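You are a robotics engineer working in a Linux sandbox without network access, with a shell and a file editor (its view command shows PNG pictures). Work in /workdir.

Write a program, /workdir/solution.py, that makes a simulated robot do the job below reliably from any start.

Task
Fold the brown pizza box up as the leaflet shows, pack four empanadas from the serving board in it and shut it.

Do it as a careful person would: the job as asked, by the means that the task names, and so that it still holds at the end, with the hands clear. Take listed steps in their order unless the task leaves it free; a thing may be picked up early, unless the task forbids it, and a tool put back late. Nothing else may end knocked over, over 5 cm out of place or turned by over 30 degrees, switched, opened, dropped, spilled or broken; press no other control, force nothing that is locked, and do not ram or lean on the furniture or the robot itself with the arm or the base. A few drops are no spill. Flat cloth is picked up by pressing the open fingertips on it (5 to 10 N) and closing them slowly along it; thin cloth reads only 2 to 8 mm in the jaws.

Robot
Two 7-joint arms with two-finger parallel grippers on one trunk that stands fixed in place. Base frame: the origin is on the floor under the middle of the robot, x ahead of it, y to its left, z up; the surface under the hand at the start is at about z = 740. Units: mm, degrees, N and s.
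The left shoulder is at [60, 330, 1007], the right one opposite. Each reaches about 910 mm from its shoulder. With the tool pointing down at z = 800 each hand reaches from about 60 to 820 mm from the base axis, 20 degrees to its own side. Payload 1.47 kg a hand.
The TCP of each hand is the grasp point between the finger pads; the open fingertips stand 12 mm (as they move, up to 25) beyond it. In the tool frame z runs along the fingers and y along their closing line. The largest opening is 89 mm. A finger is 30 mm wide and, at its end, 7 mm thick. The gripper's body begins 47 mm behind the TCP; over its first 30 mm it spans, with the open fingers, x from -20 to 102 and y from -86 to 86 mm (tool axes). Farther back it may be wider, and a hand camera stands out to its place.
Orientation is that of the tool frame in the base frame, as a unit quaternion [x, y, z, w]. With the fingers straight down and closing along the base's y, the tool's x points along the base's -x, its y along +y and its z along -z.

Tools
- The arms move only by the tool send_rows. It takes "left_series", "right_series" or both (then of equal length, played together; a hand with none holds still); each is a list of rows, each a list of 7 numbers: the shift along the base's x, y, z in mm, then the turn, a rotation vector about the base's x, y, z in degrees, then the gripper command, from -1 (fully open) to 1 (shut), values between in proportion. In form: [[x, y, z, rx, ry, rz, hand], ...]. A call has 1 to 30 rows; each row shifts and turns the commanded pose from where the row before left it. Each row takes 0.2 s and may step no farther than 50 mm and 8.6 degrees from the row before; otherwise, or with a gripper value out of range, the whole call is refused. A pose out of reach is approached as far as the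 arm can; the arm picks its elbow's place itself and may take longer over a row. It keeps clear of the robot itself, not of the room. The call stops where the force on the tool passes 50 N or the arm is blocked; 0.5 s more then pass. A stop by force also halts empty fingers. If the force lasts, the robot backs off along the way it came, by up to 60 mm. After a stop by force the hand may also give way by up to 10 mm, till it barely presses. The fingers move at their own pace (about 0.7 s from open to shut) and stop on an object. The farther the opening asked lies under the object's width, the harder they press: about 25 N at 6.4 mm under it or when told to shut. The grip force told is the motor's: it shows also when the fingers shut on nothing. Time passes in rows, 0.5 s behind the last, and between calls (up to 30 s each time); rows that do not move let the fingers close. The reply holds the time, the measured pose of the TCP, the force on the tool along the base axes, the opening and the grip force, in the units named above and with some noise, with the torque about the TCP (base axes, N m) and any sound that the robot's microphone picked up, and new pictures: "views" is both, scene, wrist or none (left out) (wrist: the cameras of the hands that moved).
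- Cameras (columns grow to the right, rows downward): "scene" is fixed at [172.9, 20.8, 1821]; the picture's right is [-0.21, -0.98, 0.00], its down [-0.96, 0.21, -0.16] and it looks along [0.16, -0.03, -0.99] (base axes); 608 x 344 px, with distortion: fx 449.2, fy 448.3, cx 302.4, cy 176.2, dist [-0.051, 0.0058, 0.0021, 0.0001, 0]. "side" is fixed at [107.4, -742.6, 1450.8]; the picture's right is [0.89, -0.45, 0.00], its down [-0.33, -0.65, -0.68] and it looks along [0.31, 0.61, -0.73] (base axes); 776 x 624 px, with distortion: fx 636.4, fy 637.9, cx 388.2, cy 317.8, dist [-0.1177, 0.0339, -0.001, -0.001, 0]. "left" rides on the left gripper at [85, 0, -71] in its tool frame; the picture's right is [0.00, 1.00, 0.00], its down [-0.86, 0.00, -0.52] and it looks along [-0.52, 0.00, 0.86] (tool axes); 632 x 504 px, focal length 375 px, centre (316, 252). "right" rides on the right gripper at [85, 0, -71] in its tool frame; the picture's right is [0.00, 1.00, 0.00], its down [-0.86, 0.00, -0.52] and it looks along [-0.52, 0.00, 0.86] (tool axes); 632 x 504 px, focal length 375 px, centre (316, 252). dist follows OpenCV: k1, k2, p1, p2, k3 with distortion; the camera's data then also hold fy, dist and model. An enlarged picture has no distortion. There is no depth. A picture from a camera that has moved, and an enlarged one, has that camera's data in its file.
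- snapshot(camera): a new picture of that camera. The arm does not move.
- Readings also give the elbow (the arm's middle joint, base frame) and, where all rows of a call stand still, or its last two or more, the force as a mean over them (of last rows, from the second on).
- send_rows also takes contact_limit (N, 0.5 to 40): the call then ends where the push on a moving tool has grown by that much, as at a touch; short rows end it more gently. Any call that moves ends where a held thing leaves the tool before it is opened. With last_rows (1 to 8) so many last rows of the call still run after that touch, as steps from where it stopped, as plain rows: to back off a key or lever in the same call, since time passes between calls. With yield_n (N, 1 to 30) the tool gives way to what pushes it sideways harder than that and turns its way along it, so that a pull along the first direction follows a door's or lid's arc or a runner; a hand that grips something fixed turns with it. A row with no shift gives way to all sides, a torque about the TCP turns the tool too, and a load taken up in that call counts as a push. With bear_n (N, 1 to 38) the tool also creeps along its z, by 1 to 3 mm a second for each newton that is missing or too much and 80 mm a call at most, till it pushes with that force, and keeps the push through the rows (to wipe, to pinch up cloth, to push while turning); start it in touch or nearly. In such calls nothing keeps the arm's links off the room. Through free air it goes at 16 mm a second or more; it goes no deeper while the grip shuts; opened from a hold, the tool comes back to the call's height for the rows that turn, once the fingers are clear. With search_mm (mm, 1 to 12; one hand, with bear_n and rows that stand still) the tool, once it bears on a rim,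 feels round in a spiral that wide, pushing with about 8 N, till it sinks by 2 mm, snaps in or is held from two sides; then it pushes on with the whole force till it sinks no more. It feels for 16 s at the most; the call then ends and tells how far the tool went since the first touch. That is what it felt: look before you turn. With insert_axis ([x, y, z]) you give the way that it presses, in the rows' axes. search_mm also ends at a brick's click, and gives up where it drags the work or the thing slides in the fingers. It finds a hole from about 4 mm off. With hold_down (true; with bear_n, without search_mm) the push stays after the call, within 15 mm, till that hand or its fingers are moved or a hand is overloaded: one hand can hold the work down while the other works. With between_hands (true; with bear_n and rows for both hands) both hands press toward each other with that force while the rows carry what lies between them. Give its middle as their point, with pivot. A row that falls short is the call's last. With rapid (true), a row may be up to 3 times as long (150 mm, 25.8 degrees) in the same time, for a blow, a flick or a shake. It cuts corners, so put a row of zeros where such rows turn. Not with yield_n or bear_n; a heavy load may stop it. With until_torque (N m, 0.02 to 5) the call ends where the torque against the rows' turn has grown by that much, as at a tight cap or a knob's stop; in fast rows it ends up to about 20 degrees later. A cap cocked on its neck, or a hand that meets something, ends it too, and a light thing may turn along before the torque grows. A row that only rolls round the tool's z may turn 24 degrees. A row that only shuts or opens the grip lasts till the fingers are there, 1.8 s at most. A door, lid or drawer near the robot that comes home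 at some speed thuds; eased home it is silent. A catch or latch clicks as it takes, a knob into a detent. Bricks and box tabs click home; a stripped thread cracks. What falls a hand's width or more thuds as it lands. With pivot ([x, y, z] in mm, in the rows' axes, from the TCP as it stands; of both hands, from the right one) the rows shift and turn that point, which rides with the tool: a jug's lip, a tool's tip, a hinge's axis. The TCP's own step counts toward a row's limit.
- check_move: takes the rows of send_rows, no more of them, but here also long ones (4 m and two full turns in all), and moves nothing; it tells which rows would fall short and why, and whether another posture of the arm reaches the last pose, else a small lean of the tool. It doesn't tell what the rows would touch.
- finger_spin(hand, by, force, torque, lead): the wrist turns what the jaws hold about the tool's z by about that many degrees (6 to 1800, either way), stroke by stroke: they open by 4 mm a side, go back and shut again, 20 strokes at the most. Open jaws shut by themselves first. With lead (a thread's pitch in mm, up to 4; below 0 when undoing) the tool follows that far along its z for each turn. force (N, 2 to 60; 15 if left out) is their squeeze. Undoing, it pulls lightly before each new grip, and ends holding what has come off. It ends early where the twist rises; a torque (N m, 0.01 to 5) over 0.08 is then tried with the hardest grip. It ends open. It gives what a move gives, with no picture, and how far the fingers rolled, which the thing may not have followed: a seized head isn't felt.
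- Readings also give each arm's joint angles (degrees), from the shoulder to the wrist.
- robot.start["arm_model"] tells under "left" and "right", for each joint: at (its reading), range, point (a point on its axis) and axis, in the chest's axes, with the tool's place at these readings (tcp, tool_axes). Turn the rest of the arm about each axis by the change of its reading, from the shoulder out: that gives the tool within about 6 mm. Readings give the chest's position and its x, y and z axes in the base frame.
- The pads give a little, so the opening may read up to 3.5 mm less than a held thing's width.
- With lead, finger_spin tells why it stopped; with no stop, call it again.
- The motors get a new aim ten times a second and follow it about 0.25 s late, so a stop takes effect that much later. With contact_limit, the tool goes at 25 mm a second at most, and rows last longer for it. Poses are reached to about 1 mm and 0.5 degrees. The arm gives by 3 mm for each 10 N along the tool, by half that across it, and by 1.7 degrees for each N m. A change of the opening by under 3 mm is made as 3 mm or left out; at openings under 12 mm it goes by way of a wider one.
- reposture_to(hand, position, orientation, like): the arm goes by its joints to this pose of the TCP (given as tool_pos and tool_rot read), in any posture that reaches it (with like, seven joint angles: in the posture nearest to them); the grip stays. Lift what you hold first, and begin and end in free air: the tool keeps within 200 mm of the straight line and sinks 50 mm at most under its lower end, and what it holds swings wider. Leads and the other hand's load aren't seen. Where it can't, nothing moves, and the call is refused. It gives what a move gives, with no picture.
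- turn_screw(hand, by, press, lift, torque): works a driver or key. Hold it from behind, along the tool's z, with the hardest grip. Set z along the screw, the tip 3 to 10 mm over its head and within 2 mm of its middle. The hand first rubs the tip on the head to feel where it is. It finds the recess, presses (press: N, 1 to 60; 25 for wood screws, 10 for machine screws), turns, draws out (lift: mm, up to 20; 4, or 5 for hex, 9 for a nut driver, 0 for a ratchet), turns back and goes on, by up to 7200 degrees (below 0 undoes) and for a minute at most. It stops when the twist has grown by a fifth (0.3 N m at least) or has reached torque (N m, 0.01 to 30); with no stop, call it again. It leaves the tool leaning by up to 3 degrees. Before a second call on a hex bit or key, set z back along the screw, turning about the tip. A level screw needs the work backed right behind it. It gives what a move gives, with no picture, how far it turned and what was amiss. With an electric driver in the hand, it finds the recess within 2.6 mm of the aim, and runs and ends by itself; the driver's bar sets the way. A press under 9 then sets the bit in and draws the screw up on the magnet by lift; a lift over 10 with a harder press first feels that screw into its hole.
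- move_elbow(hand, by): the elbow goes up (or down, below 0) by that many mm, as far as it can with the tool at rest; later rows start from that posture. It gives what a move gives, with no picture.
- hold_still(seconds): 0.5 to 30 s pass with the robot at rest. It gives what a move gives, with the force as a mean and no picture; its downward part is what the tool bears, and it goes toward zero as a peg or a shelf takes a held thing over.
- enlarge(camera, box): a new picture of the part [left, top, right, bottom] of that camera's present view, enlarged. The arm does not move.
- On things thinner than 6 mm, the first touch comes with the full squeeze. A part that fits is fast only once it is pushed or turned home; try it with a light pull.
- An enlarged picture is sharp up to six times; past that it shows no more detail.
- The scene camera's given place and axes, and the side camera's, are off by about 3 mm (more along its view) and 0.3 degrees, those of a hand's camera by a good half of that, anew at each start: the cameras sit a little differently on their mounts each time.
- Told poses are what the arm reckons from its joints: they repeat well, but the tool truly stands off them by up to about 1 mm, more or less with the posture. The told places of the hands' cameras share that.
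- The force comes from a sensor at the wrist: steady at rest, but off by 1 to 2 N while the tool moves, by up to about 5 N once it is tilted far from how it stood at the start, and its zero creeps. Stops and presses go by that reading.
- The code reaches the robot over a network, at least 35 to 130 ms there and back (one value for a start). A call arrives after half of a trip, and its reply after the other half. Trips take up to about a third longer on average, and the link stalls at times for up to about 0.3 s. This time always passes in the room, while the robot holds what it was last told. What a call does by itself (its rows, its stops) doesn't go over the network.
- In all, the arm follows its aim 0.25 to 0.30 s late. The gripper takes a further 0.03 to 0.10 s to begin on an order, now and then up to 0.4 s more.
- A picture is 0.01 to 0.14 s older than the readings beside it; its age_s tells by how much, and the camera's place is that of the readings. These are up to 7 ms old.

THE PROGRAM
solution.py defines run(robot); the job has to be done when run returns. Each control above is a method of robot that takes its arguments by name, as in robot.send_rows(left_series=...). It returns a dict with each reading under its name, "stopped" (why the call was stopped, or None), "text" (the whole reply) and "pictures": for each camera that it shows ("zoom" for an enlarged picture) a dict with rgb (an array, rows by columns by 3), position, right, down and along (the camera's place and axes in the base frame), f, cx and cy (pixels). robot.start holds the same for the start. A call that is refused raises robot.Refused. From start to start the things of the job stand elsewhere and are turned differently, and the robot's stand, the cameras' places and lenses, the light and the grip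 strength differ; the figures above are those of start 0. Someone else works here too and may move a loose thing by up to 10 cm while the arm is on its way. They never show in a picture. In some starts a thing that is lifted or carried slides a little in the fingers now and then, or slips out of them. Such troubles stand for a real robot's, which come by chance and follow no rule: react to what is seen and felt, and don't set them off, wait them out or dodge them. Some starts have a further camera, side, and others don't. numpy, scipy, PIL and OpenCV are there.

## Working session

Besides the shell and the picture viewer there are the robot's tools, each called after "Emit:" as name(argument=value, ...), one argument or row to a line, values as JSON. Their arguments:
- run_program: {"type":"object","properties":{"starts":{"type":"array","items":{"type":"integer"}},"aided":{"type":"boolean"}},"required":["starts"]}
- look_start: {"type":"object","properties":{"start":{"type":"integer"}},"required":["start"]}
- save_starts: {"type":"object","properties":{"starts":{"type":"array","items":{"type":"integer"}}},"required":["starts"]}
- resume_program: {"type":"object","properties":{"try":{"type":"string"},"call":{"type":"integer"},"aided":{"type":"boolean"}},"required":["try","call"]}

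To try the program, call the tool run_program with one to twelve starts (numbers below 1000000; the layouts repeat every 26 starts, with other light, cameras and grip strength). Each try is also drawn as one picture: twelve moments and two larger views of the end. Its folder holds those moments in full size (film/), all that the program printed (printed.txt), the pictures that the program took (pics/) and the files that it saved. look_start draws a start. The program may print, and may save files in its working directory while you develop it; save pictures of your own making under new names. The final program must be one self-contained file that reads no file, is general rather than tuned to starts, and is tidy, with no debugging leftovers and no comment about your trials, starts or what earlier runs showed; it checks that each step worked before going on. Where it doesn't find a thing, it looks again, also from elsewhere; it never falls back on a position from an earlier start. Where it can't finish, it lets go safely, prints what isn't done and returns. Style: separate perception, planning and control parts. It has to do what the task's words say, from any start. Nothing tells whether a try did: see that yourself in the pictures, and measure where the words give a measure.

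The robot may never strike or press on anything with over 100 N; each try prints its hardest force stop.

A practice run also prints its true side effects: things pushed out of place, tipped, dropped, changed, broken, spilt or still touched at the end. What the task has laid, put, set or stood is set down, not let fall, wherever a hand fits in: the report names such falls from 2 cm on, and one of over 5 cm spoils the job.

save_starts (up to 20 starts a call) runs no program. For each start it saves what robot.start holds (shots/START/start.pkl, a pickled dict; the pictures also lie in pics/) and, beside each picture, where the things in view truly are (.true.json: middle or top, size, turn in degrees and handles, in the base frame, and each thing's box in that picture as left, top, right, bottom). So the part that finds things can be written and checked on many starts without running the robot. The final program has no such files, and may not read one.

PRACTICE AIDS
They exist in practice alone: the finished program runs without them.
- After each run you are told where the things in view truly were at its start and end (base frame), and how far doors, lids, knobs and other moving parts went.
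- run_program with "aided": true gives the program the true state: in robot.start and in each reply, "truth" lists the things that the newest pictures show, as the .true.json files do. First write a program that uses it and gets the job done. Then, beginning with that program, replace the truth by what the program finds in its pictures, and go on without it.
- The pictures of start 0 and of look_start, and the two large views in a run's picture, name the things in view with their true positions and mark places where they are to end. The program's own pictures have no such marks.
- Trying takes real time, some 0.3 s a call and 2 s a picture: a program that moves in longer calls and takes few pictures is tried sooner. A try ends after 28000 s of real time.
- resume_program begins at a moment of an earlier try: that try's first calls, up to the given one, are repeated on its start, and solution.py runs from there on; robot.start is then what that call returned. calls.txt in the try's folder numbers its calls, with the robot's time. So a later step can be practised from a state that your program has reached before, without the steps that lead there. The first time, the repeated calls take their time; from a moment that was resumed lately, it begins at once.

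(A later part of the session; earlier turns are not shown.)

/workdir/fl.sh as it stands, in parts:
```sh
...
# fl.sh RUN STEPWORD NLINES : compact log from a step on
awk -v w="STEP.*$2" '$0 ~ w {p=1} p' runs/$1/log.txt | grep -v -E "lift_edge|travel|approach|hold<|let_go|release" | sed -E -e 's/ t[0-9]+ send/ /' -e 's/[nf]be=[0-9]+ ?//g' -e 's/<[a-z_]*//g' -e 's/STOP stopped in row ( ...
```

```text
truly, parts that move: brown pizza box front wall turns from 90 (shut) to 0 (open) degrees: -0 at the start, -0.3 to 90.5 on the way, 89.4 at the end; brown pizza box wall top turns from 90 (shut) to 0 (open) degrees: -0 at the start, -1.5 to 98 on the way, 83.7 at the end; brown pizza box inner wall turns from 90 (shut) to 0 (open) degrees: -0 at the start, -1.3 to 108.7 on the way, 95.4 at the end; brown pizza box right front ear turns from 90 (shut) to 0 (open) degrees: -0 at the start, -78.9 to 166.4 on the way, 89.6 at the end; brown pizza box right side turns from 90 (shut) to 0 (open) degrees: 0 at the start, 0 to 161.8 on the way, 89.5 at the end; brown pizza box back wall turns from 90 (shut) to 0 (open) degrees: -0 at the start, -0.1 to 90.5 on the way, 87.4 at the end; brown pizza box left front ear turns from 90 (shut) to 0 (open) degrees: -0 at the start, -78.9 to 168.3 on the way, 89.6 at the end; brown pizza box right back ear turns from 90 (shut) to 0 (open) degrees: 0 at the start, -78.9 to 165 on the way, 89.4 at the end
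The box is packed and shut.

start 19: the program ran to its end; ended at 734 s after 409 calls; force stops 0; side effects: none; picture: runs/048_start19/film.png
truly, at the start (base frame, mm): brown pizza box middle [427.0, -194.0, 741.0], turned -176.0 degrees; empanada middle [566.0, 108.0, 766.0], turned -102.0 degrees; brown pizza box inside top [427.0, -195.0, 743.0], turned -176.0 degrees; empanada middle [641.0, 92.0, 766.0], turned -95.0 degrees; empanada middle [490.0, 108.0, 766.0], turned -93.0 degrees; empanada middle [717.0, 88.0, 766.0], turned -100.0 degrees; serving board middle [601.0, 99.0, 746.0], turned -97.0 degrees; brown pizza box inner wall middle [416.0, -34.0, 741.0], turned to -0.0 degrees (shut 90.0, open 0.0); brown pizza box back wall middle [435.0, -299.0, 741.0], turned to -0.0 degrees (shut 90.0, open 0.0); brown pizza box wall top middle [418.0, -61.0, 741.0], turned to -0.0 degrees (shut 90.0, open 0.0); brown pizza box right side middle [282.0, -204.0, 741.0], turned to 0.0 degrees (shut 90.0, open 0.0); brown pizza box front wall middle [420.0, -88.0, 741.0], turned to -0.0 degrees (shut 90.0, open 0.0); brown pizza box right back ear middle [290.0, -309.0, 741.0], turned to 0.0 degrees (shut 90.0, open 0.0); brown pizza box left side middle [573.0, -183.0, 741.0], turned to 0.0 degrees (shut 90.0, open 0.0); brown pizza box left front ear middle [565.0, -76.0, 741.0], turned to -0.0 degrees (shut 90.0, open 0.0); brown pizza box lid middle [442.0, -399.0, 741.0], turned to 0.0 degrees (shut 90.0, open 0.0)
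truly, at the end (base frame, mm): brown pizza box inside top [473.0, -126.0, 743.0], turned 180.0 degrees; brown pizza box back wall middle [473.0, -207.0, 766.0], turned to 87.3 degrees (shut 90.0, open 0.0); brown pizza box lid middle [473.0, -131.0, 790.0], turned to 92.6 degrees (shut 90.0, open 0.0)
truly, parts that move: brown pizza box inner wall turns from 90 (shut) to 0 (open) degrees: -0 at the start, -0 to 108.7 on the way, 97.3 at the end; brown pizza box back wall turns from 90 (shut) to 0 (open) degrees: -0 at the start, -0.1 to 90.5 on the way, 87.3 at the end; brown pizza box wall top turns from 90 (shut) to 0 (open) degrees: -0 at the start, -0 to 97.9 on the way, 81.8 at the end; brown pizza box right side turns from 90 (shut) to 0 (open) degrees: 0 at the start, 0 to 162.5 on the way, 89.5 at the end; brown pizza box front wall turns from 90 (shut) to 0 (open) degrees: -0 at the start, -0 to 90.7 on the way, 89.4 at the end; brown pizza box right back ear turns from 90 (shut) to 0 (open) degrees: 0 at the start, -78.8 to 164.5 on the way, 89.4 at the end; brown pizza box left side turns from 90 (shut) to 0 (open) degrees: 0 at the start, 0 to 161.2 on the way, 89.5 at the end; brown pizza box left front ear turns from 90 (shut) to 0 (open) degrees: -0 at the start, -78.8 to 166.2 on the way, 89.6 at the end
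The box is packed and shut.

start 20: the program ran to its end; ended at 782 s after 426 calls; force stops 0; side effects: empanada was let fall 4 cm into its place; picture: runs/048_start20/film.png
truly, at the start (base frame, mm): brown pizza box middle [462.0, -224.0, 741.0], turned 174.0 degrees; empanada middle [623.0, 225.0, 766.0], turned 122.0 degrees; brown pizza box inside top [462.0, -226.0, 743.0], turned 174.0 degrees; empanada middle [424.0, 113.0, 766.0], turned 115.0 degrees; empanada middle [559.0, 182.0, 766.0], turned 113.0 degrees; empanada middle [489.0, 153.0, 766.0], turned 120.0 degrees; brown pizza box front wall middle [472.0, -119.0, 741.0], turned to -0.0 degrees (shut 90.0, open 0.0); brown pizza box right side middle [317.0, -209.0, 741.0], turned to 0.0 degrees (shut 90.0, open 0.0); brown pizza box wall top middle [475.0, -91.0, 741.0], turned to -0.0 degrees (shut 90.0, open 0.0); brown pizza box right front ear middle [328.0, -103.0, 741.0], turned to -0.0 degrees (shut 90.0, open 0.0); brown pizza box back wall middle [451.0, -329.0, 741.0], turned to -0.0 degrees (shut 90.0, open 0.0); serving board middle [525.0, 169.0, 746.0], turned 118.0 degrees; brown pizza box inner wall middle [478.0, -65.0, 741.0], turned to -0.0 degrees (shut 90.0, open 0.0); brown pizza box right back ear middle [307.0, -314.0, 741.0], turned to 0.0 degrees (shut 90.0, open 0.0); brown pizza box left side middle [607.0, -238.0, 741.0], turned to 0.0 degrees (shut 90.0, open 0.0); brown pizza box left front ear middle [617.0, -131.0, 741.0], turned to -0.0 degrees (shut 90.0, open 0.0)
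truly, at the end (base frame, mm): brown pizza box middle [395.0, -180.0, 741.0], turned -174.0 degrees; empanada middle [422.0, 20.0, 758.0], turned 155.0 degrees; brown pizza box inside top [395.0, -182.0, 743.0], turned -174.0 degrees; empanada middle [623.0, 225.0, 766.0], turned 121.0 degrees; empanada middle [559.0, 183.0, 766.0], turned 112.0 degrees; empanada middle [488.0, 155.0, 766.0], turned 119.0 degrees; brown pizza box wall top middle [386.0, -102.0, 790.0], turned to 80.9 degrees (shut 90.0, open 0.0); brown pizza box front wall middle [386.0, -99.0, 766.0], turned to 89.5 degrees (shut 90.0, open 0.0); brown pizza box lid flap middle [420.0, -420.0, 882.0], turned to 49.8 degrees (shut 90.0, open 0.0); brown pizza box inner wall middle [387.0, -106.0, 767.0], turned to 98.1 degrees (shut 90.0, open 0.0); serving board middle [525.0, 171.0, 746.0], turned 117.0 degrees; brown pizza box left side middle [516.0, -167.0, 766.0], turned to 88.8 degrees (shut 90.0, open 0.0); brown pizza box left lid wing middle [529.0, -340.0, 829.0], turned to 89.4 degrees (shut 90.0, open 0.0); brown pizza box lid middle [414.0, -362.0, 813.0], turned to 13.4 degrees (shut 90.0, open 0.0); brown pizza box right lid wing middle [297.0, -365.0, 829.0], turned to 91.1 degrees (shut 90.0, open 0.0); brown pizza box right side middle [273.0, -193.0, 766.0], turned to 88.8 degrees (shut 90.0, open 0.0)
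truly, parts that move: brown pizza box front wall turns from 90 (shut) to 0 (open) degrees: -0 at the start, -0 to 90.7 on the way, 89.5 at the end; brown pizza box right side turns from 90 (shut) to 0 (open) degrees: 0 at the start, 0 to 161.3 on the way, 88.8 at the end; brown pizza box wall top turns from 90 (shut) to 0 (open) degrees: -0 at the start, -1.6 to 97.8 on the way, 80.9 at the end; brown pizza box right front ear turns from 90 (shut) to 0 (open) degrees: -0 at the start, -78.8 to 169.1 on the way, 89.6 at the end; brown pizza box back wall turns from 90 (shut) to 0 (open) degrees: -0 at the start, -0 to 85.4 on the way, 26.9 at the end; brown pizza box inner wall turns from 90 (shut) to 0 (open) degrees: -0 at the start, -1.2 to 108.6 on the way, 98.1 at the end; brown pizza box right back ear turns from 90 (shut) to 0 (open) degrees: 0 at the start, -78.8 to 162.3 on the way, 83.4 at the end; brown pizza box left side turns from 90 (shut) to 0 (open) degrees: 0 at the start, 0 to 160.6 on the way, 88.8 at the end
Trouble with packing four empanadas: the fingers met something beside the empanada
Trouble with packing four empanadas: the fingers met something beside the empanada
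Trouble with packing four empanadas: the fingers met something beside the empanada
Trouble with packing four empanadas: the fingers met something beside the empanada
Trouble with packing four empanadas: the fingers met something beside the empanada
Not done: packing four empanadas; shutting the box

start 21: the program ran to its end; ended at 763 s after 416 calls; force stops 0; side effects: none; picture: runs/048_start21/film.png
truly, at the start (base frame, mm): brown pizza box middle [416.0, -139.0, 741.0], turned 173.0 degrees; empanada middle [589.0, 206.0, 766.0], turned -93.0 degrees; brown pizza box inside top [416.0, -141.0, 743.0], turned 173.0 degrees; empanada middle [437.0, 209.0, 766.0], turned -95.0 degrees; empanada middle [361.0, 200.0, 766.0], turned -86.0 degrees; empanada middle [513.0, 201.0, 766.0], turned -88.0 degrees; brown pizza box back wall middle [404.0, -244.0, 741.0], turned to -0.0 degrees (shut 90.0, open 0.0); serving board middle [473.0, 204.0, 746.0], turned -90.0 degrees; brown pizza box left side middle [561.0, -156.0, 741.0], turned to 0.0 degrees (shut 90.0, open 0.0); brown pizza box front wall middle [428.0, -34.0, 741.0], turned to -0.0 degrees (shut 90.0, open 0.0); brown pizza box left back ear middle [548.0, -261.0, 741.0], turned to 0.0 degrees (shut 90.0, open 0.0); brown pizza box wall top middle [431.0, -7.0, 741.0], turned to -0.0 degrees (shut 90.0, open 0.0); brown pizza box right side middle [271.0, -123.0, 741.0], turned to 0.0 degrees (shut 90.0, open 0.0); brown pizza box lid middle [392.0, -344.0, 741.0], turned to 0.0 degrees (shut 90.0, open 0.0); brown pizza box right back ear middle [259.0, -227.0, 741.0], turned to 0.0 degrees (shut 90.0, open 0.0); brown pizza box left front ear middle [573.0, -50.0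, 741.0], turned to -0.0 degrees (shut 90.0, open 0.0)
truly, at the end (base frame, mm): brown pizza box middle [383.0, -204.0, 741.0], turned -172.0 degrees; brown pizza box lid middle [384.0, -211.0, 789.0], turned to 92.8 degrees (shut 90.0, open 0.0); brown pizza box back wall middle [395.0, -286.0, 766.0], turned to 87.3 degrees (shut 90.0, open 0.0); brown pizza box right back ear middle [301.0, -295.0, 766.0], turned to 89.4 degrees (shut 90.0, open 0.0); serving board middle [473.0, 204.0, 746.0], turned -90.0 degrees; brown pizza box wall top middle [372.0, -126.0, 790.0], turned to 84.2 degrees (shut 90.0, open 0.0); brown pizza box right lid wing middle [268.0, -225.0, 771.0], turned to 88.6 degrees (shut 90.0, open 0.0); brown pizza box left lid wing middle [500.0, -191.0, 771.0], turned to 88.7 degrees (shut 90.0, open 0.0)
truly, parts that move: brown pizza box back wall turns from 90 (shut) to 0 (open) degrees: -0 at the start, -0.1 to 90.5 on the way, 87.3 at the end; brown pizza box left side turns from 90 (shut) to 0 (open) degrees: 0 at the start, 0 to 161.2 on the way, 90.1 at the end; brown pizza box front wall turns from 90 (shut) to 0 (open) degrees: -0 at the start, -0 to 90.6 on the way, 89.4 at the end; brown pizza box left back ear turns from 90 (shut) to 0 (open) degrees: 0 at the start, -78.8 to 165.1 on the way, 89.4 at the end; brown pizza box wall top turns from 90 (shut) to 0 (open) degrees: -0 at the start, -0.1 to 97.8 on the way, 84.2 at the end; brown pizza box right side turns from 90 (shut) to 0 (open) degrees: 0 at the start, 0 to 161.1 on the way, 89.2 at the end; brown pizza box lid turns from 90 (shut) to 0 (open) degrees: 0 at the start, -0.3 to 92.8 on the way, 92.8 at the end; brown pizza box right back ear turns from 90 (shut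) to 0 (open) degrees: 0 at the start, -78.5 to 165.5 on the way, 89.4 at the end
The box is packed and shut.

start 22: the program ran to its end; ended at 742 s after 421 calls; force stops 0; side effects: none; picture: runs/048_start22/film.png
truly, at the start (base frame, mm): brown pizza box middle [414.0, -167.0, 741.0], turned 178.0 degrees; empanada middle [571.0, 107.0, 766.0], turned 96.0 degrees; brown pizza box inside top [414.0, -169.0, 743.0], turned 178.0 degrees; empanada middle [344.0, 94.0, 766.0], turned 89.0 degrees; empanada middle [420.0, 101.0, 766.0], turned 94.0 degrees; empanada middle [496.0, 96.0, 766.0], turned 87.0 degrees; brown pizza box back wall middle [410.0, -273.0, 741.0], turned to -0.0 degrees (shut 90.0, open 0.0); serving board middle [460.0, 100.0, 746.0], turned 92.0 degrees; brown pizza box right back ear middle [265.0, -267.0, 741.0], turned to 0.0 degrees (shut 90.0, open 0.0); brown pizza box lid middle [407.0, -373.0, 741.0], turned to 0.0 degrees (shut 90.0, open 0.0); brown pizza box right side middle [268.0, -162.0, 741.0], turned to 0.0 degrees (shut 90.0, open 0.0); brown pizza box left back ear middle [556.0, -277.0, 741.0], turned to 0.0 degrees (shut 90.0, open 0.0); brown pizza box left side middle [559.0, -172.0, 741.0], turned to 0.0 degrees (shut 90.0, open 0.0); brown pizza box front wall middle [417.0, -61.0, 741.0], turned to -0.0 degrees (shut 90.0, open 0.0); brown pizza box right lid wing middle [271.0, -372.0, 741.0], turned to 0.0 degrees (shut 90.0, open 0.0); brown pizza box wall top middle [418.0, -34.0, 741.0], turned to -0.0 degrees (shut 90.0, open 0.0)
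truly, at the end (base frame, mm): brown pizza box inside top [392.0, -195.0, 743.0], turned -172.0 degrees; brown pizza box lid middle [392.0, -200.0, 790.0], turned to 92.3 degrees (shut 90.0, open 0.0); brown pizza box back wall middle [402.0, -275.0, 766.0], turned to 87.3 degrees (shut 90.0, open 0.0); serving board middle [460.0, 100.0, 746.0], turned 92.0 degrees
truly, parts that move: brown pizza box back wall turns from 90 (shut) to 0 (open) degrees: -0 at the start, -0.1 to 90.5 on the way, 87.3 at the end; brown pizza box right back ear turns from 90 (shut) to 0 (open) degrees: 0 at the start, -78.9 to 165.3 on the way, 89.4 at the end; brown pizza box lid turns from 90 (shut) to 0 (open) degrees: 0 at the start, -0.3 to 92.3 on the way, 92.3 at the end; brown pizza box right side turns from 90 (shut) to 0 (open) degrees: 0 at the start, 0 to 161.5 on the way, 89.7 at the end; brown pizza box left back ear turns from 90 (shut) to 0 (open) degrees: 0 at the start, -74.8 to 164.8 on the way, 89.4 at the end; brown pizza box left side turns from 90 (shut) to 0 (open) degrees: 0 at the start, 0 to 160.2 on the way, 89.4 at the end; brown pizza box front wall turns from 90 (shut) to 0 (open) degrees: -0 at the start, -0 to 90.7 on the way, 89.4 at the end; brown pizza box right lid wing turns from 90 (shut) to 0 (open) degrees: 0 at the start, 0 to 172 on the way, 88.5 at the end
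The box is packed and shut.

start 23: the program ran to its end; ended at 857 s after 467 calls; force stops 0; side effects: none; picture: runs/048_start23/film.png
truly, at the start (base frame, mm): brown pizza box middle [432.0, -208.0, 741.0], turned 176.0 degrees; empanada middle [529.0, 284.0, 766.0], turned -28.0 degrees; brown pizza box inside top [432.0, -210.0, 743.0], turned 176.0 degrees; empanada middle [437.0, 75.0, 766.0], turned -21.0 degrees; empanada middle [461.0, 148.0, 766.0], turned -30.0 degrees; empanada middle [501.0, 213.0, 766.0], turned -23.0 degrees; serving board middle [481.0, 178.0, 746.0], turned -25.0 degrees; brown pizza box front wall middle [439.0, -103.0, 741.0], turned to -0.0 degrees (shut 90.0, open 0.0); brown pizza box back wall middle [426.0, -314.0, 741.0], turned to -0.0 degrees (shut 90.0, open 0.0); brown pizza box wall top middle [441.0, -76.0, 741.0], turned to -0.0 degrees (shut 90.0, open 0.0); brown pizza box right side middle [287.0, -199.0, 741.0], turned to 0.0 degrees (shut 90.0, open 0.0); brown pizza box inner wall middle [442.0, -49.0, 741.0], turned to -0.0 degrees (shut 90.0, open 0.0); brown pizza box left side middle [578.0, -218.0, 741.0], turned to 0.0 degrees (shut 90.0, open 0.0); brown pizza box right front ear middle [294.0, -92.0, 741.0], turned to -0.0 degrees (shut 90.0, open 0.0); brown pizza box right back ear middle [281.0, -304.0, 741.0], turned to 0.0 degrees (shut 90.0, open 0.0); brown pizza box left front ear middle [584.0, -110.0, 741.0], turned to -0.0 degrees (shut 90.0, open 0.0)
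truly, at the end (base frame, mm): brown pizza box middle [419.0, -160.0, 741.0], turned 180.0 degrees; brown pizza box inside top [419.0, -161.0, 743.0], turned 180.0 degrees; brown pizza box lid middle [419.0, -167.0, 789.0], turned to 92.8 degrees (shut 90.0, open 0.0); brown pizza box back wall middle [418.0, -242.0, 766.0], turned to 87.4 degrees (shut 90.0, open 0.0); serving board middle [481.0, 178.0, 746.0], turned -25.0 degrees
truly, parts that move: brown pizza box front wall turns from 90 (shut) to 0 (open) degrees: -0 at the start, -0 to 90.5 on the way, 89.4 at the end; brown pizza box back wall turns from 90 (shut) to 0 (open) degrees: -0 at the start, -0.1 to 90.5 on the way, 87.4 at the end; brown pizza box wall top turns from 90 (shut) to 0 (open) degrees: -0 at the start, -1.6 to 98 on the way, 83.8 at the end; brown pizza box right side turns from 90 (shut) to 0 (open) degrees: 0 at the start, 0 to 162.3 on the way, 90.2 at the end; brown pizza box inner wall turns from 90 (shut) to 0 (open) degrees: -0 at the start, -1.2 to 108.7 on the way, 95.3 at the end; brown pizza box left side turns from 90 (shut) to 0 (open) degrees: 0 at the start, 0 to 161.4 on the way, 89.9 at the end; brown pizza box right front ear turns from 90 (shut) to 0 (open) degrees: -0 at the start, -78.8 to 169.3 on the way, 89.6 at the end; brown pizza box right back ear turns from 90 (shut) to 0 (open) degrees: 0 at the start, -78.8 to 166.2 on the way, 89.4 at the end
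Trouble with folding and locking the front wall: the box isn't as expected
The box is packed and shut.

start 51: the program ran to its end; ended at 431 s after 244 calls; force stops 0; side effects: none; picture: runs/048_start51/film.png
truly, at the start (base frame, mm): brown pizza box middle [389.0, -224.0, 741.0], turned -167.0 degrees; empanada middle [457.0, 98.0, 766.0], turned -169.0 degrees; brown pizza box inside top [390.0, -225.0, 743.0], turned -167.0 degrees; empanada middle [452.0, 175.0, 766.0], turned -176.0 degrees; empanada middle [432.0, 248.0, 766.0], turned -167.0 degrees; empanada middle [474.0, 24.0, 766.0], turned -174.0 degrees; brown pizza box back wall middle [414.0, -327.0, 741.0], turned to -0.0 degrees (shut 90.0, open 0.0); brown pizza box front wall middle [365.0, -121.0, 741.0], turned to -0.0 degrees (shut 90.0, open 0.0); serving board middle [453.0, 139.0, 746.0], turned -171.0 degrees; brown pizza box left side middle [531.0, -190.0, 741.0], turned to 0.0 degrees (shut 90.0, open 0.0); brown pizza box wall top middle [359.0, -94.0, 741.0], turned to -0.0 degrees (shut 90.0, open 0.0); brown pizza box right side middle [248.0, -257.0, 741.0], turned to 0.0 degrees (shut 90.0, open 0.0); brown pizza box left back ear middle [555.0, -293.0, 741.0], turned to 0.0 degrees (shut 90.0, open 0.0); brown pizza box inner wall middle [353.0, -68.0, 741.0], turned to -0.0 degrees (shut 90.0, open 0.0); brown pizza box right back ear middle [272.0, -360.0, 741.0], turned to 0.0 degrees (shut 90.0, open 0.0); brown pizza box left front ear middle [506.0, -86.0, 741.0], turned to -0.0 degrees (shut 90.0, open 0.0)
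truly, at the end (base frame, mm): brown pizza box middle [337.0, -213.0, 742.0], turned -176.0 degrees; empanada middle [457.0, 99.0, 766.0], turned -169.0 degrees; brown pizza box inside top [337.0, -214.0, 743.0], turned -176.0 degrees; empanada middle [453.0, 175.0, 766.0], turned -176.0 degrees; empanada middle [432.0, 249.0, 766.0], turned -167.0 degrees; empanada middle [474.0, 25.0, 766.0], turned -174.0 degrees; brown pizza box left back ear middle [441.0, -287.0, 770.0], turned to 84.6 degrees (shut 90.0, open 0.0); brown pizza box right back ear middle [244.0, -300.0, 769.0], turned to 83.1 degrees (shut 90.0, open 0.0); brown pizza box back wall middle [344.0, -318.0, 742.0], turned to 0.0 degrees (shut 90.0, open 0.0); brown pizza box right side middle [213.0, -221.0, 765.0], turned to 82.4 degrees (shut 90.0, open 0.0); brown pizza box left side middle [462.0, -205.0, 765.0], turned to 80.4 degrees (shut 90.0, open 0.0); brown pizza box lid middle [350.0, -419.0, 742.0], turned to -0.0 degrees (shut 90.0, open 0.0); brown pizza box right lid wing middle [215.0, -430.0, 742.0], turned to 0.1 degrees (shut 90.0, open 0.0); brown pizza box left lid wing middle [486.0, -413.0, 742.0], turned to 0.1 degrees (shut 90.0, open 0.0); brown pizza box front wall middle [330.0, -107.0, 742.0], turned to 0.0 degrees (shut 90.0, open 0.0); brown pizza box right front ear middle [189.0, -121.0, 763.0], turned to -37.4 degrees (shut 90.0, open 0.0)
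truly, parts that move: brown pizza box back wall turns from 90 (shut) to 0 (open) degrees: -0 at the start, -0.1 to -0 on the way, 0 at the end; brown pizza box front wall turns from 90 (shut) to 0 (open) degrees: -0 at the start, -0 to 0.1 on the way, 0 at the end; brown pizza box left side turns from 90 (shut) to 0 (open) degrees: 0 at the start, 0 to 160.7 on the way, 80.4 at the end; brown pizza box wall top turns from 90 (shut) to 0 (open) degrees: -0 at the start, -0.1 to -0 on the way, -0 at the end; brown pizza box right side turns from 90 (shut) to 0 (open) degrees: 0 at the start, 0 to 161.5 on the way, 82.4 at the end; brown pizza box left back ear turns from 90 (shut) to 0 (open) degrees: 0 at the start, -76.9 to 166 on the way, 84.6 at the end; brown pizza box inner wall turns from 90 (shut) to 0 (open) degrees: -0 at the start, -0 to 0.1 on the way, 0 at the end; brown pizza box right back ear turns from 90 (shut) to 0 (open) degrees: 0 at the start, -78.9 to 163.1 on the way, 83.1 at the end
Trouble with folding the front ears in: the left arm has no way there: it found no way there; nothing moved
Trouble with folding the front ears in: the left arm has no way there: it found no way there; nothing moved
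Trouble with folding the front ears in: the left arm has no way there: it found no way there; nothing moved
Trouble with folding the front ears in: the left arm has no way there: it found no way there; nothing moved
Trouble with folding the front ears in: the left arm has no way there: it found no way there; nothing moved
Not done: folding the front ears in; folding and locking the front wall; raising the back wall; folding the lid's far wing; folding the lid's near wing; folding the lid's flap; packing four empanadas; shutting the box

start 7: the program ran to its end; ended at 337 s after 316 calls; force stops 0; side effects: emp broken; picture: runs/048_start7/film.png
truly, at the start (base frame, mm): brown pizza box middle [390.0, -146.0, 741.0], turned 163.0 degrees; empanada middle [453.0, 289.0, 766.0], turned 56.0 degrees; brown pizza box inside top [390.0, -148.0, 743.0], turned 163.0 degrees; empanada middle [576.0, 200.0, 766.0], turned 58.0 degrees; empanada middle [389.0, 330.0, 766.0], turned 51.0 degrees; empanada middle [510.0, 238.0, 766.0], turned 49.0 degrees; brown pizza box left back ear middle [498.0, -290.0, 741.0], turned to 0.0 degrees (shut 90.0, open 0.0); brown pizza box left lid wing middle [457.0, -386.0, 741.0], turned to 0.0 degrees (shut 90.0, open 0.0); brown pizza box left side middle [529.0, -189.0, 741.0], turned to 0.0 degrees (shut 90.0, open 0.0); leaflet middle [725.0, -141.0, 873.0], turned -98.0 degrees; brown pizza box back wall middle [359.0, -247.0, 741.0], turned to -0.0 degrees (shut 90.0, open 0.0); brown pizza box lid middle [329.0, -343.0, 741.0], turned to 0.0 degrees (shut 90.0, open 0.0); brown pizza box left front ear middle [561.0, -87.0, 741.0], turned to -0.0 degrees (shut 90.0, open 0.0); serving board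 middle [484.0, 263.0, 746.0], turned 54.0 degrees; brown pizza box lid flap middle [300.0, -435.0, 741.0], turned to 0.0 degrees (shut 90.0, open 0.0); brown pizza box front wall middle [422.0, -45.0, 741.0], turned to -0.0 degrees (shut 90.0, open 0.0)
truly, at the end (base frame, mm): brown pizza box middle [390.0, -146.0, 741.0], turned 163.0 degrees; empanada middle [455.0, 289.0, 766.0], turned 54.0 degrees; brown pizza box inside top [390.0, -148.0, 743.0], turned 163.0 degrees; empanada middle [576.0, 200.0, 766.0], turned 59.0 degrees; empanada middle [391.0, 331.0, 766.0], turned 50.0 degrees; empanada middle [509.0, 237.0, 766.0], turned 47.0 degrees; serving board middle [484.0, 263.0, 746.0], turned 54.0 degrees; brown pizza box inner wall middle [438.0, 7.0, 741.0], turned to -0.0 degrees (shut 90.0, open 0.0); brown pizza box wall top middle [430.0, -19.0, 741.0], turned to -0.0 degrees (shut 90.0, open 0.0); brown pizza box left front ear middle [561.0, -87.0, 741.0], turned to -0.0 degrees (shut 90.0, open 0.0); brown pizza box front wall middle [422.0, -45.0, 741.0], turned to -0.0 degrees (shut 90.0, open 0.0); leaflet middle [725.0, -141.0, 873.0], turned -98.0 degrees; brown pizza box right front ear middle [283.0, 0.0, 741.0], turned to -0.0 degrees (shut 90.0, open 0.0); brown pizza box left side middle [529.0, -189.0, 741.0], turned to 0.0 degrees (shut 90.0, open 0.0); brown pizza box left back ear middle [498.0, -290.0, 741.0], turned to 0.0 degrees (shut 90.0, open 0.0); brown pizza box left lid wing middle [457.0, -386.0, 741.0], turned to 0.0 degrees (shut 90.0, open 0.0)
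truly, parts that move: brown pizza box left back ear turns from 90 (shut) to 0 (open) degrees: 0 at the start, 0 to 0 on the way, 0 at the end; brown pizza box left lid wing turns from 90 (shut) to 0 (open) degrees: 0 at the start, 0 to 0 on the way, 0 at the end; brown pizza box left side turns from 90 (shut) to 0 (open) degrees: 0 at the start, 0 to 0 on the way, 0 at the end; brown pizza box back wall turns from 90 (shut) to 0 (open) degrees: -0 at the start, -0 to -0 on the way, -0 at the end; brown pizza box lid turns from 90 (shut) to 0 (open) degrees: 0 at the start, 0 to 0 on the way, 0 at the end; brown pizza box left front ear turns from 90 (shut) to 0 (open) degrees: -0 at the start, -0 to -0 on the way, -0 at the end; brown pizza box lid flap turns from 90 (shut) to 0 (open) degrees: 0 at the start, 0 to 0 on the way, 0 at the end; brown pizza box front wall turns from 90 (shut) to 0 (open) degrees: -0 at the start, -0 to -0 on the way, -0 at the end

start 2: the program ran to its end; ended at 262 s after 243 calls; force stops 0; side effects: none; picture: runs/048_start2/film.png
truly, at the start (base frame, mm): brown pizza box middle [370.0, -91.0, 741.0], turned 178.0 degrees; empanada middle [529.0, 251.0, 766.0], turned 107.0 degrees; brown pizza box inside top [370.0, -93.0, 743.0], turned 178.0 degrees; empanada middle [308.0, 194.0, 766.0], turned 100.0 degrees; empanada middle [457.0, 226.0, 766.0], turned 98.0 degrees; empanada middle [381.0, 216.0, 766.0], turned 105.0 degrees; brown pizza box left side middle [516.0, -96.0, 741.0], turned to 0.0 degrees (shut 90.0, open 0.0); brown pizza box left front ear middle [518.0, 12.0, 741.0], turned to -0.0 degrees (shut 90.0, open 0.0); brown pizza box left back ear middle [512.0, -201.0, 741.0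], turned to 0.0 degrees (shut 90.0, open 0.0); brown pizza box front wall middle [373.0, 14.0, 741.0], turned to -0.0 degrees (shut 90.0, open 0.0); brown pizza box back wall middle [367.0, -197.0, 741.0], turned to -0.0 degrees (shut 90.0, open 0.0); brown pizza box wall top middle [374.0, 42.0, 741.0], turned to -0.0 degrees (shut 90.0, open 0.0); brown pizza box inner wall middle [375.0, 68.0, 741.0], turned to -0.0 degrees (shut 90.0, open 0.0); serving board middle [421.0, 222.0, 746.0], turned 103.0 degrees; brown pizza box left lid wing middle [499.0, -305.0, 741.0], turned to 0.0 degrees (shut 90.0, open 0.0); brown pizza box lid middle [364.0, -298.0, 741.0], turned to 0.0 degrees (shut 90.0, open 0.0)
truly, at the end (base frame, mm): brown pizza box middle [370.0, -91.0, 741.0], turned 178.0 degrees; empanada middle [531.0, 252.0, 766.0], turned 107.0 degrees; brown pizza box inside top [370.0, -93.0, 743.0], turned 178.0 degrees; empanada middle [309.0, 193.0, 766.0], turned 100.0 degrees; empanada middle [458.0, 225.0, 766.0], turned 97.0 degrees; empanada middle [381.0, 216.0, 766.0], turned 104.0 degrees; serving board middle [421.0, 222.0, 746.0], turned 103.0 degrees; brown pizza box inner wall middle [375.0, 68.0, 741.0], turned to -0.0 degrees (shut 90.0, open 0.0); brown pizza box left front ear middle [518.0, 12.0, 741.0], turned to -0.0 degrees (shut 90.0, open 0.0); brown pizza box wall top middle [374.0, 42.0, 741.0], turned to -0.0 degrees (shut 90.0, open 0.0); brown pizza box front wall middle [373.0, 14.0, 741.0], turned to -0.0 degrees (shut 90.0, open 0.0); brown pizza box left side middle [516.0, -96.0, 741.0], turned to 0.0 degrees (shut 90.0, open 0.0); brown pizza box right front ear middle [228.0, 20.0, 741.0], turned to -0.0 degrees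 (shut 90.0, open 0.0); brown pizza box left lid wing middle [499.0, -305.0, 741.0], turned to 0.0 degrees (shut 90.0, open 0.0)
truly, parts that move: brown pizza box left side turns from 90 (shut) to 0 (open) degrees: 0 at the start, 0 to 0 on the way, 0 at the end; brown pizza box left front ear turns from 90 (shut) to 0 (open) degrees: -0 at the start, -0 to -0 on the way, -0 at the end; brown pizza box left back ear turns from 90 (shut) to 0 (open) degrees: 0 at the start, 0 to 0 on the way, 0 at the end; brown pizza box front wall turns from 90 (shut) to 0 (open) degrees: -0 at the start, -0 to -0 on the way, -0 at the end; brown pizza box back wall turns from 90 (shut) to 0 (open) degrees: -0 at the start, -0 to -0 on the way, -0 at the end; brown pizza box wall top turns from 90 (shut) to 0 (open) degrees: -0 at the start, -0 to -0 on the way, -0 at the end; brown pizza box inner wall turns from 90 (shut) to 0 (open) degrees: -0 at the start, -0 to -0 on the way, -0 at the end; brown pizza box left lid wing turns from 90 (shut) to 0 (open) degrees: 0 at the start, 0 to 0 on the way, 0 at the end
```

```bash
cd /workdir
grep -h "^G " runs/048_start7/log.txt runs/048_start2/log.txt | cut -c1-620; for s in 29 31 32 35 19 20 21 22 23; do echo -n "== $s: "; awk '/STEP.*packing/{p=1} /STEP.*shutting/{p=0} p' runs/048_start$s/log.txt | grep -E "grip<carry|PRINT" | sed -E -e 's/.*PRINT.*/X/' -e 's/.*grip<carry.* o([0-9.]+)( g[0-9.]+)?( STOP)?.*/\1\2\3,/' -e 's/ STOP/L/' | tr '\n' ' ' | cut -c1-300; echo; done
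```

```text
G (45.4, 42.7) 46.0/0.6>44.5/4.4 45.6/1.5>44.5/6.2 46.0/0.7>43.7/3.0 45.6/0.2>43.7/5.2 45.2/0.5>42.2/23.5 46.0/0.3>43.3/3.9 45.6/0.3>42.9/4.4 45.6/0.4>43.7/2.2 45.6/0.1>43.7/2.2 45.6/0.0>43.7/2.6 45.2/0.2>43.7/2.6 45.6/0.6>43.7/2.4 45.2/0.0>43.7/2.7 45.2/0.7>43.7/2.9 45.6/0.5>43.7/2.5 45.2/0.1>43.3/3.8 44.8/0.2>43.7/3.4 45.2/0.0>43.3/3.6 45.2/0.1>43.7/3.4 45.2/0.6>43.7/2.4 45.2/0.1>43.7/2.7 45.2/0.6>43.7/2.7 45.2/0.3>43.7/2.6 45.2/0.2>43.7/2.7 45.2/0.6>43.7/2.8 45.6/0.4>43.7/2.8 45.6/0.5>43.7/2.1 45.2/0.1>43.7/2.4 45.2/0.4>43.7/2.9 45.2/0.1>44.1/3.1
G (45.4, 42.7) 46.0/1.2>44.5/5.1 45.6/0.9>44.5/6.3 46.0/0.5>44.5/5.5 45.6/1.4>44.1/5.8 46.0/0.3>44.5/4.6 46.0/1.2>44.8/4.9 46.0/1.0>43.7/1.6 45.2/0.6>43.7/4.0 45.2/0.2>43.3/13.9L 46.0/0.0>41.4/17.0 44.8/0.1>42.9/1.6
G (45.4, 42.7) 46.0/0.9>44.5/4.6 45.6/1.3>44.1/5.5 46.0/0.5>44.5/4.4 45.6/1.1>44.1/5.9 46.0/0.4>44.5/4.2 45.6/0.7>44.5/5.9 46.0/0.5>44.5/7.6 46.0/0.1>44.5/4.2 45.6/1.0>44.1/5.7 46.0/0.5>44.5/5.6 46.0/1.2>44.8/4.0 45.6/0.7>44.5/5.9 46.0/1.0>44.5/6.3 46.0/0.1>44.5/4.6 45.6/1.9>44.5/6.2 46.0/0.1>44.5/4.2 45.6/0.7>44.5/5.5 46.0/1.1>44.5/4.3 46.0/1.6>44.8/5.8 45.6/1.0>44.5/5.6 43.3/19.1>44.8/4.3 45.6/0.4>44.1/6.3 45.6/0.1>44.1/4.9 46.0/1.7>44.5/4.7 45.6/0.7>44.1/5.5 45.6/0.1>44.1/5.5 45.6/0.2>43.7/0.7L 45.2/0.4>43.3/1.4
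G (45.0, 42.7) 45.6/1.4>44.5/3.7 46.0/2.0>44.8/5.7 44.8/0.1L>43.3/2.7 44.8/0.3>43.3/2.4
G (45.4, 42.7) 45.6/1.5>44.1/5.0 46.0/0.6>44.1/5.1 46.0/0.4>44.1/5.3 46.0/0.9>44.3/5.4 46.0/0.6>44.1/5.1 46.0/0.7>44.3/5.4 46.0/2.3>44.3/6.3 45.6/1.1>44.3/5.1 46.0/1.4>44.3/5.6 43.3/20.3>44.1/4.4 45.6/0.1>44.1/0.1 45.1/0.0>43.3/2.6 45.1/0.5>43.3/2.0
G (45.4, 42.7) 46.0/1.0>44.1/4.9 46.0/0.7>44.1/4.7 46.0/0.5>44.3/5.1 46.0/0.3>44.1/5.4 46.0/1.2>44.3/5.4 46.0/0.1>44.3/4.5 45.6/0.5>44.1/5.7 46.0/0.6>44.3/5.3 44.7/13.9>44.3/4.4 46.0/0.4>39.9/18.5 45.1/0.0>42.8/1.0
G (45.4, 42.7) 46.0/0.6>44.3/4.5 46.0/1.0>44.3/5.1 45.6/0.8>44.3/4.3 45.6/1.0>44.3/4.1 45.6/0.7>44.3/3.9 45.6/1.7>44.3/5.0 45.6/1.0>44.1/5.6 46.0/0.8>44.3/5.8 46.0/0.4>44.3/4.8 46.0/0.3>44.3/5.0 46.0/0.9>44.3/4.9 46.0/0.4>44.1/4.8 46.0/0.3>44.3/5.2 46.0/1.1>44.1/5.4 46.0/0.1>44.1/5.3 46.0/0.1>44.3/5.0 46.0/0.7>44.1/5.2 46.0/0.8>44.3/5.1 45.6/0.6>44.3/3.6 45.6/1.6>44.7/4.3 45.6/0.8>44.1/5.8 46.0/0.6>44.3/5.4 46.0/0.7>44.1/4.9 45.6/0.1L>42.8/0.3
G (45.4, 43.2) 46.0/1.1>44.3/3.6 45.6/1.3>44.3/4.3 45.6/1.1>44.3/4.5 45.6/1.4>44.3/4.0 45.6/1.1>44.3/4.1 45.6/1.1>44.3/4.6 46.0/0.7>43.7/0.1L
== 29: 45.5 g1.8, 44.4 g4.5, 46.1, 44.7 g3.9, 45.5, 44.4 g4.3, 46.1, 44.7 g3.7, 

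== 31: 46.1, 44.8 g2.7, 46.1, 44.8 g3.4, 46.1 g1.6, 44.8 g3.6, 46.1, 44.8 g3.2, 46.4, 44.5 g4.3, 

== 32: 46.0, 44.5 g4.1, 45.5 g1.2, 44.5 g4.3, 45.5, 44.5 g4.6, 46.0, 44.5 g4.2, 

== 35: 46.0, 44.0 g4.9, 45.5 g1.1, 44.5 g3.4, 45.5, 44.5 g3.8, 45.5 g1.3, 44.5 g4.6, 

== 19: 45.5, 44.0 g4.6, 45.5, 44.0 g3.8, 45.9, 44.4 g3.1, 45.9, 44.0 g4.6, 

== 20: 46.1, 44.5 g3.8, X X X X X X 

== 21: 45.5, 44.0 g5.1, 45.5, 44.0 g5.1, 45.5 g1.1, 44.0 g4.8, 45.5, 44.0 g4.6, 

== 22: 45.6 g1.2, 44.4 g4.1, 45.9, 44.4 g5.0, 45.9, 44.4 g5.0, 45.9, 44.4 g5.2, 

== 23: 45.5 g1.4, 44.5 g4.1, 46.0, 44.5 g4.3, 46.0, 44.5 g4.0, 45.5, 44.5 g4.2, 
```

```bash
cd /workdir; f() { sed -E -e 's/ t[0-9]+ send/ /' -e 's/<[a-z_A-Z]*//g' -e 's/HOOK//' -e 's/ TRUE/ T/' -e 's/stopped in row/r/' -e 's/ o0.0//' -e 's/ (nbe|fbe|nw|fw|flap|bw|lid)=[0-9]+//g' | cut -c1-150; }; awk '/STEP.*packing/{p=1} p' runs/048_start20/log.txt | grep -v travel | head -32 | f; grep -h TEXT runs/048_start*/log.txt | sed 's/.*TEXT//' | cut -c1-100 | sort | uniq -c | sort -rn | head
```

```text
STEP packing four empanadas call 348 wall 1940
349 *7 release |l [9 -42 127] F[-1 0 -1] o88.7 TEXT left joints allow a turn about the tool's z of: [360.0, -30.0] 
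  353 survey box(396.3 -180.4 186.1) T(395.0 -180.0 186.0) ||
357 *2 carry |l [-58 -293 60] F[-1 -0 -0] o61.6 TEXT left joints allow a turn about the tool's z of: [140.0, -210.0] 
358 *9 carry |l [-58 -293 18] F[-0 -0 -1] o61.6 TEXT left joints allow a turn about the tool's z of: [180.0, -220.0] 
359 t671 hold load |l [-58 -293 19] F[-1 -0 -0] o61.6 z-0.40 
360 *1 grip |l [-58 -293 16] F[-1 -0 -1] o46.1 TEXT left joints allow a turn about the tool's z of: [180.0, -220.0] 
361 *1 grip |l [-58 -293 16] F[-0 -0 0] o44.5 g3.8 TEXT left joints allow a turn about the tool's z of: [180.0, -220.0] 
362 *2 carry |l [-57 -293 26] F[-0 0 -2] o44.5 g4.0 TEXT left joints allow a turn about the tool's z of: [140.0, -220.0] 
363 *14 carry |l [-56 -145 67] F[-0 0 0] o42.8 STOP r 9 (left hand): the held thing left the tool; the commanded pose is now the measured one
364 *6 carry |l [-54 -23 72] F[-1 -0 -0] o42.8 TEXT left joints allow a turn about the tool's z of: [260.0, -140.0] 
  365 look box(396.1 -180.3 186.1) T(395.0 -180.0 186.0) ||
367 *4 carry |l [-54 -23 39] F[-1 -0 -0] o42.8 TEXT left joints allow a turn about the tool's z of: [260.0, -140.0] 
368 *9 set_down |l [-54 -24 7] F[-1 -0 -0] o42.8 TEXT left joints allow a turn about the tool's z of: [260.0, -140.0] 
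369 *1 grip |l [-54 -24 8] F[-1 0 -0] o54.0 TEXT left joints allow a turn about the tool's z of: [260.0, -140.0] 
370 *6 set_down |l [-54 -24 134] F[-1 -0 -1] o54.0 TEXT left joints allow a turn about the tool's z of: [250.0, -130.0] 
  375 survey box(396.3 -180.2 186.1) T(395.0 -180.0 186.0) ||
379 *3 carry |l [-44 -201 48] F[-0 -0 -0] o62.5 TEXT left joints allow a turn about the tool's z of: [230.0, -170.0] 
380 *9 carry |l [-45 -201 12] F[-1 -0 1] o62.5 STOP r 9 (left hand): the force on the tool changed by as much as was asked; the commanded pose now lie
PRINT Trouble with packing four empanadas: the fingers met something beside the empanada
381 *11 let_go |l [-44 -201 155] F[-0 0 -1] o76.3 TEXT left joints allow a turn about the tool's z of: [180.0, -160.0] 
  386 survey box(396.3 -180.4 186.1) T(395.0 -180.0 186.0) ||
390 *3 carry |l [-44 -200 48] F[-1 0 -1] o62.5 TEXT left joints allow a turn about the tool's z of: [230.0, -170.0] 
391 *9 carry |l [-43 -201 12] F[-0 -0 0] o62.5 STOP r 9 (left hand): the force on the tool changed by as much as was asked; the commanded pose now lie
PRINT Trouble with packing four empanadas: the fingers met something beside the empanada
392 *11 let_go |l [-43 -201 156] F[-0 0 -1] o76.3 TEXT left joints allow a turn about the tool's z of: [180.0, -160.0] 
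  397 survey box(396.3 -180.3 186.1) T(395.0 -180.0 186.0) ||
401 *3 carry |l [-44 -200 48] F[-1 -0 -1] o61.6 TEXT left joints allow a turn about the tool's z of: [230.0, -170.0] 
402 *9 carry |l [-45 -200 12] F[-0 0 0] o61.6 STOP r 9 (left hand): the force on the tool changed by as much as was asked; the commanded pose now lies
PRINT Trouble with packing four empanadas: the fingers met something beside the empanada
403 *11 let_go |l [-44 -200 155] F[-1 0 -1] o76.0 TEXT left joints allow a turn about the tool's z of: [180.0, -160.0] 
  408 survey box(396.5 -180.4 186.1) T(395.0 -180.0 186.0) ||
     46  left joints allow a turn about the tool's z of: [360.0, -60.0] 
     40  left joints allow a turn about the tool's z of: [360.0, -30.0] 
     37  right joints allow a turn about the tool's z of: [80.0, -270.0] 
     34  left joints allow a turn about the tool's z of: [220.0, -120.0] 
     33  left joints allow a turn about the tool's z of: [110.0, -290.0] 
     31  right joints allow a turn about the tool's z of: [80.0, -330.0] 
     29  left joints allow a turn about the tool's z of: [240.0, -120.0] 
     28  left joints allow a turn about the tool's z of: [300.0, -50.0] 
     28  left joints allow a turn about the tool's z of: [280.0, -160.0] 
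     27  left joints allow a turn about the tool's z of: [290.0, -50.0] 
```

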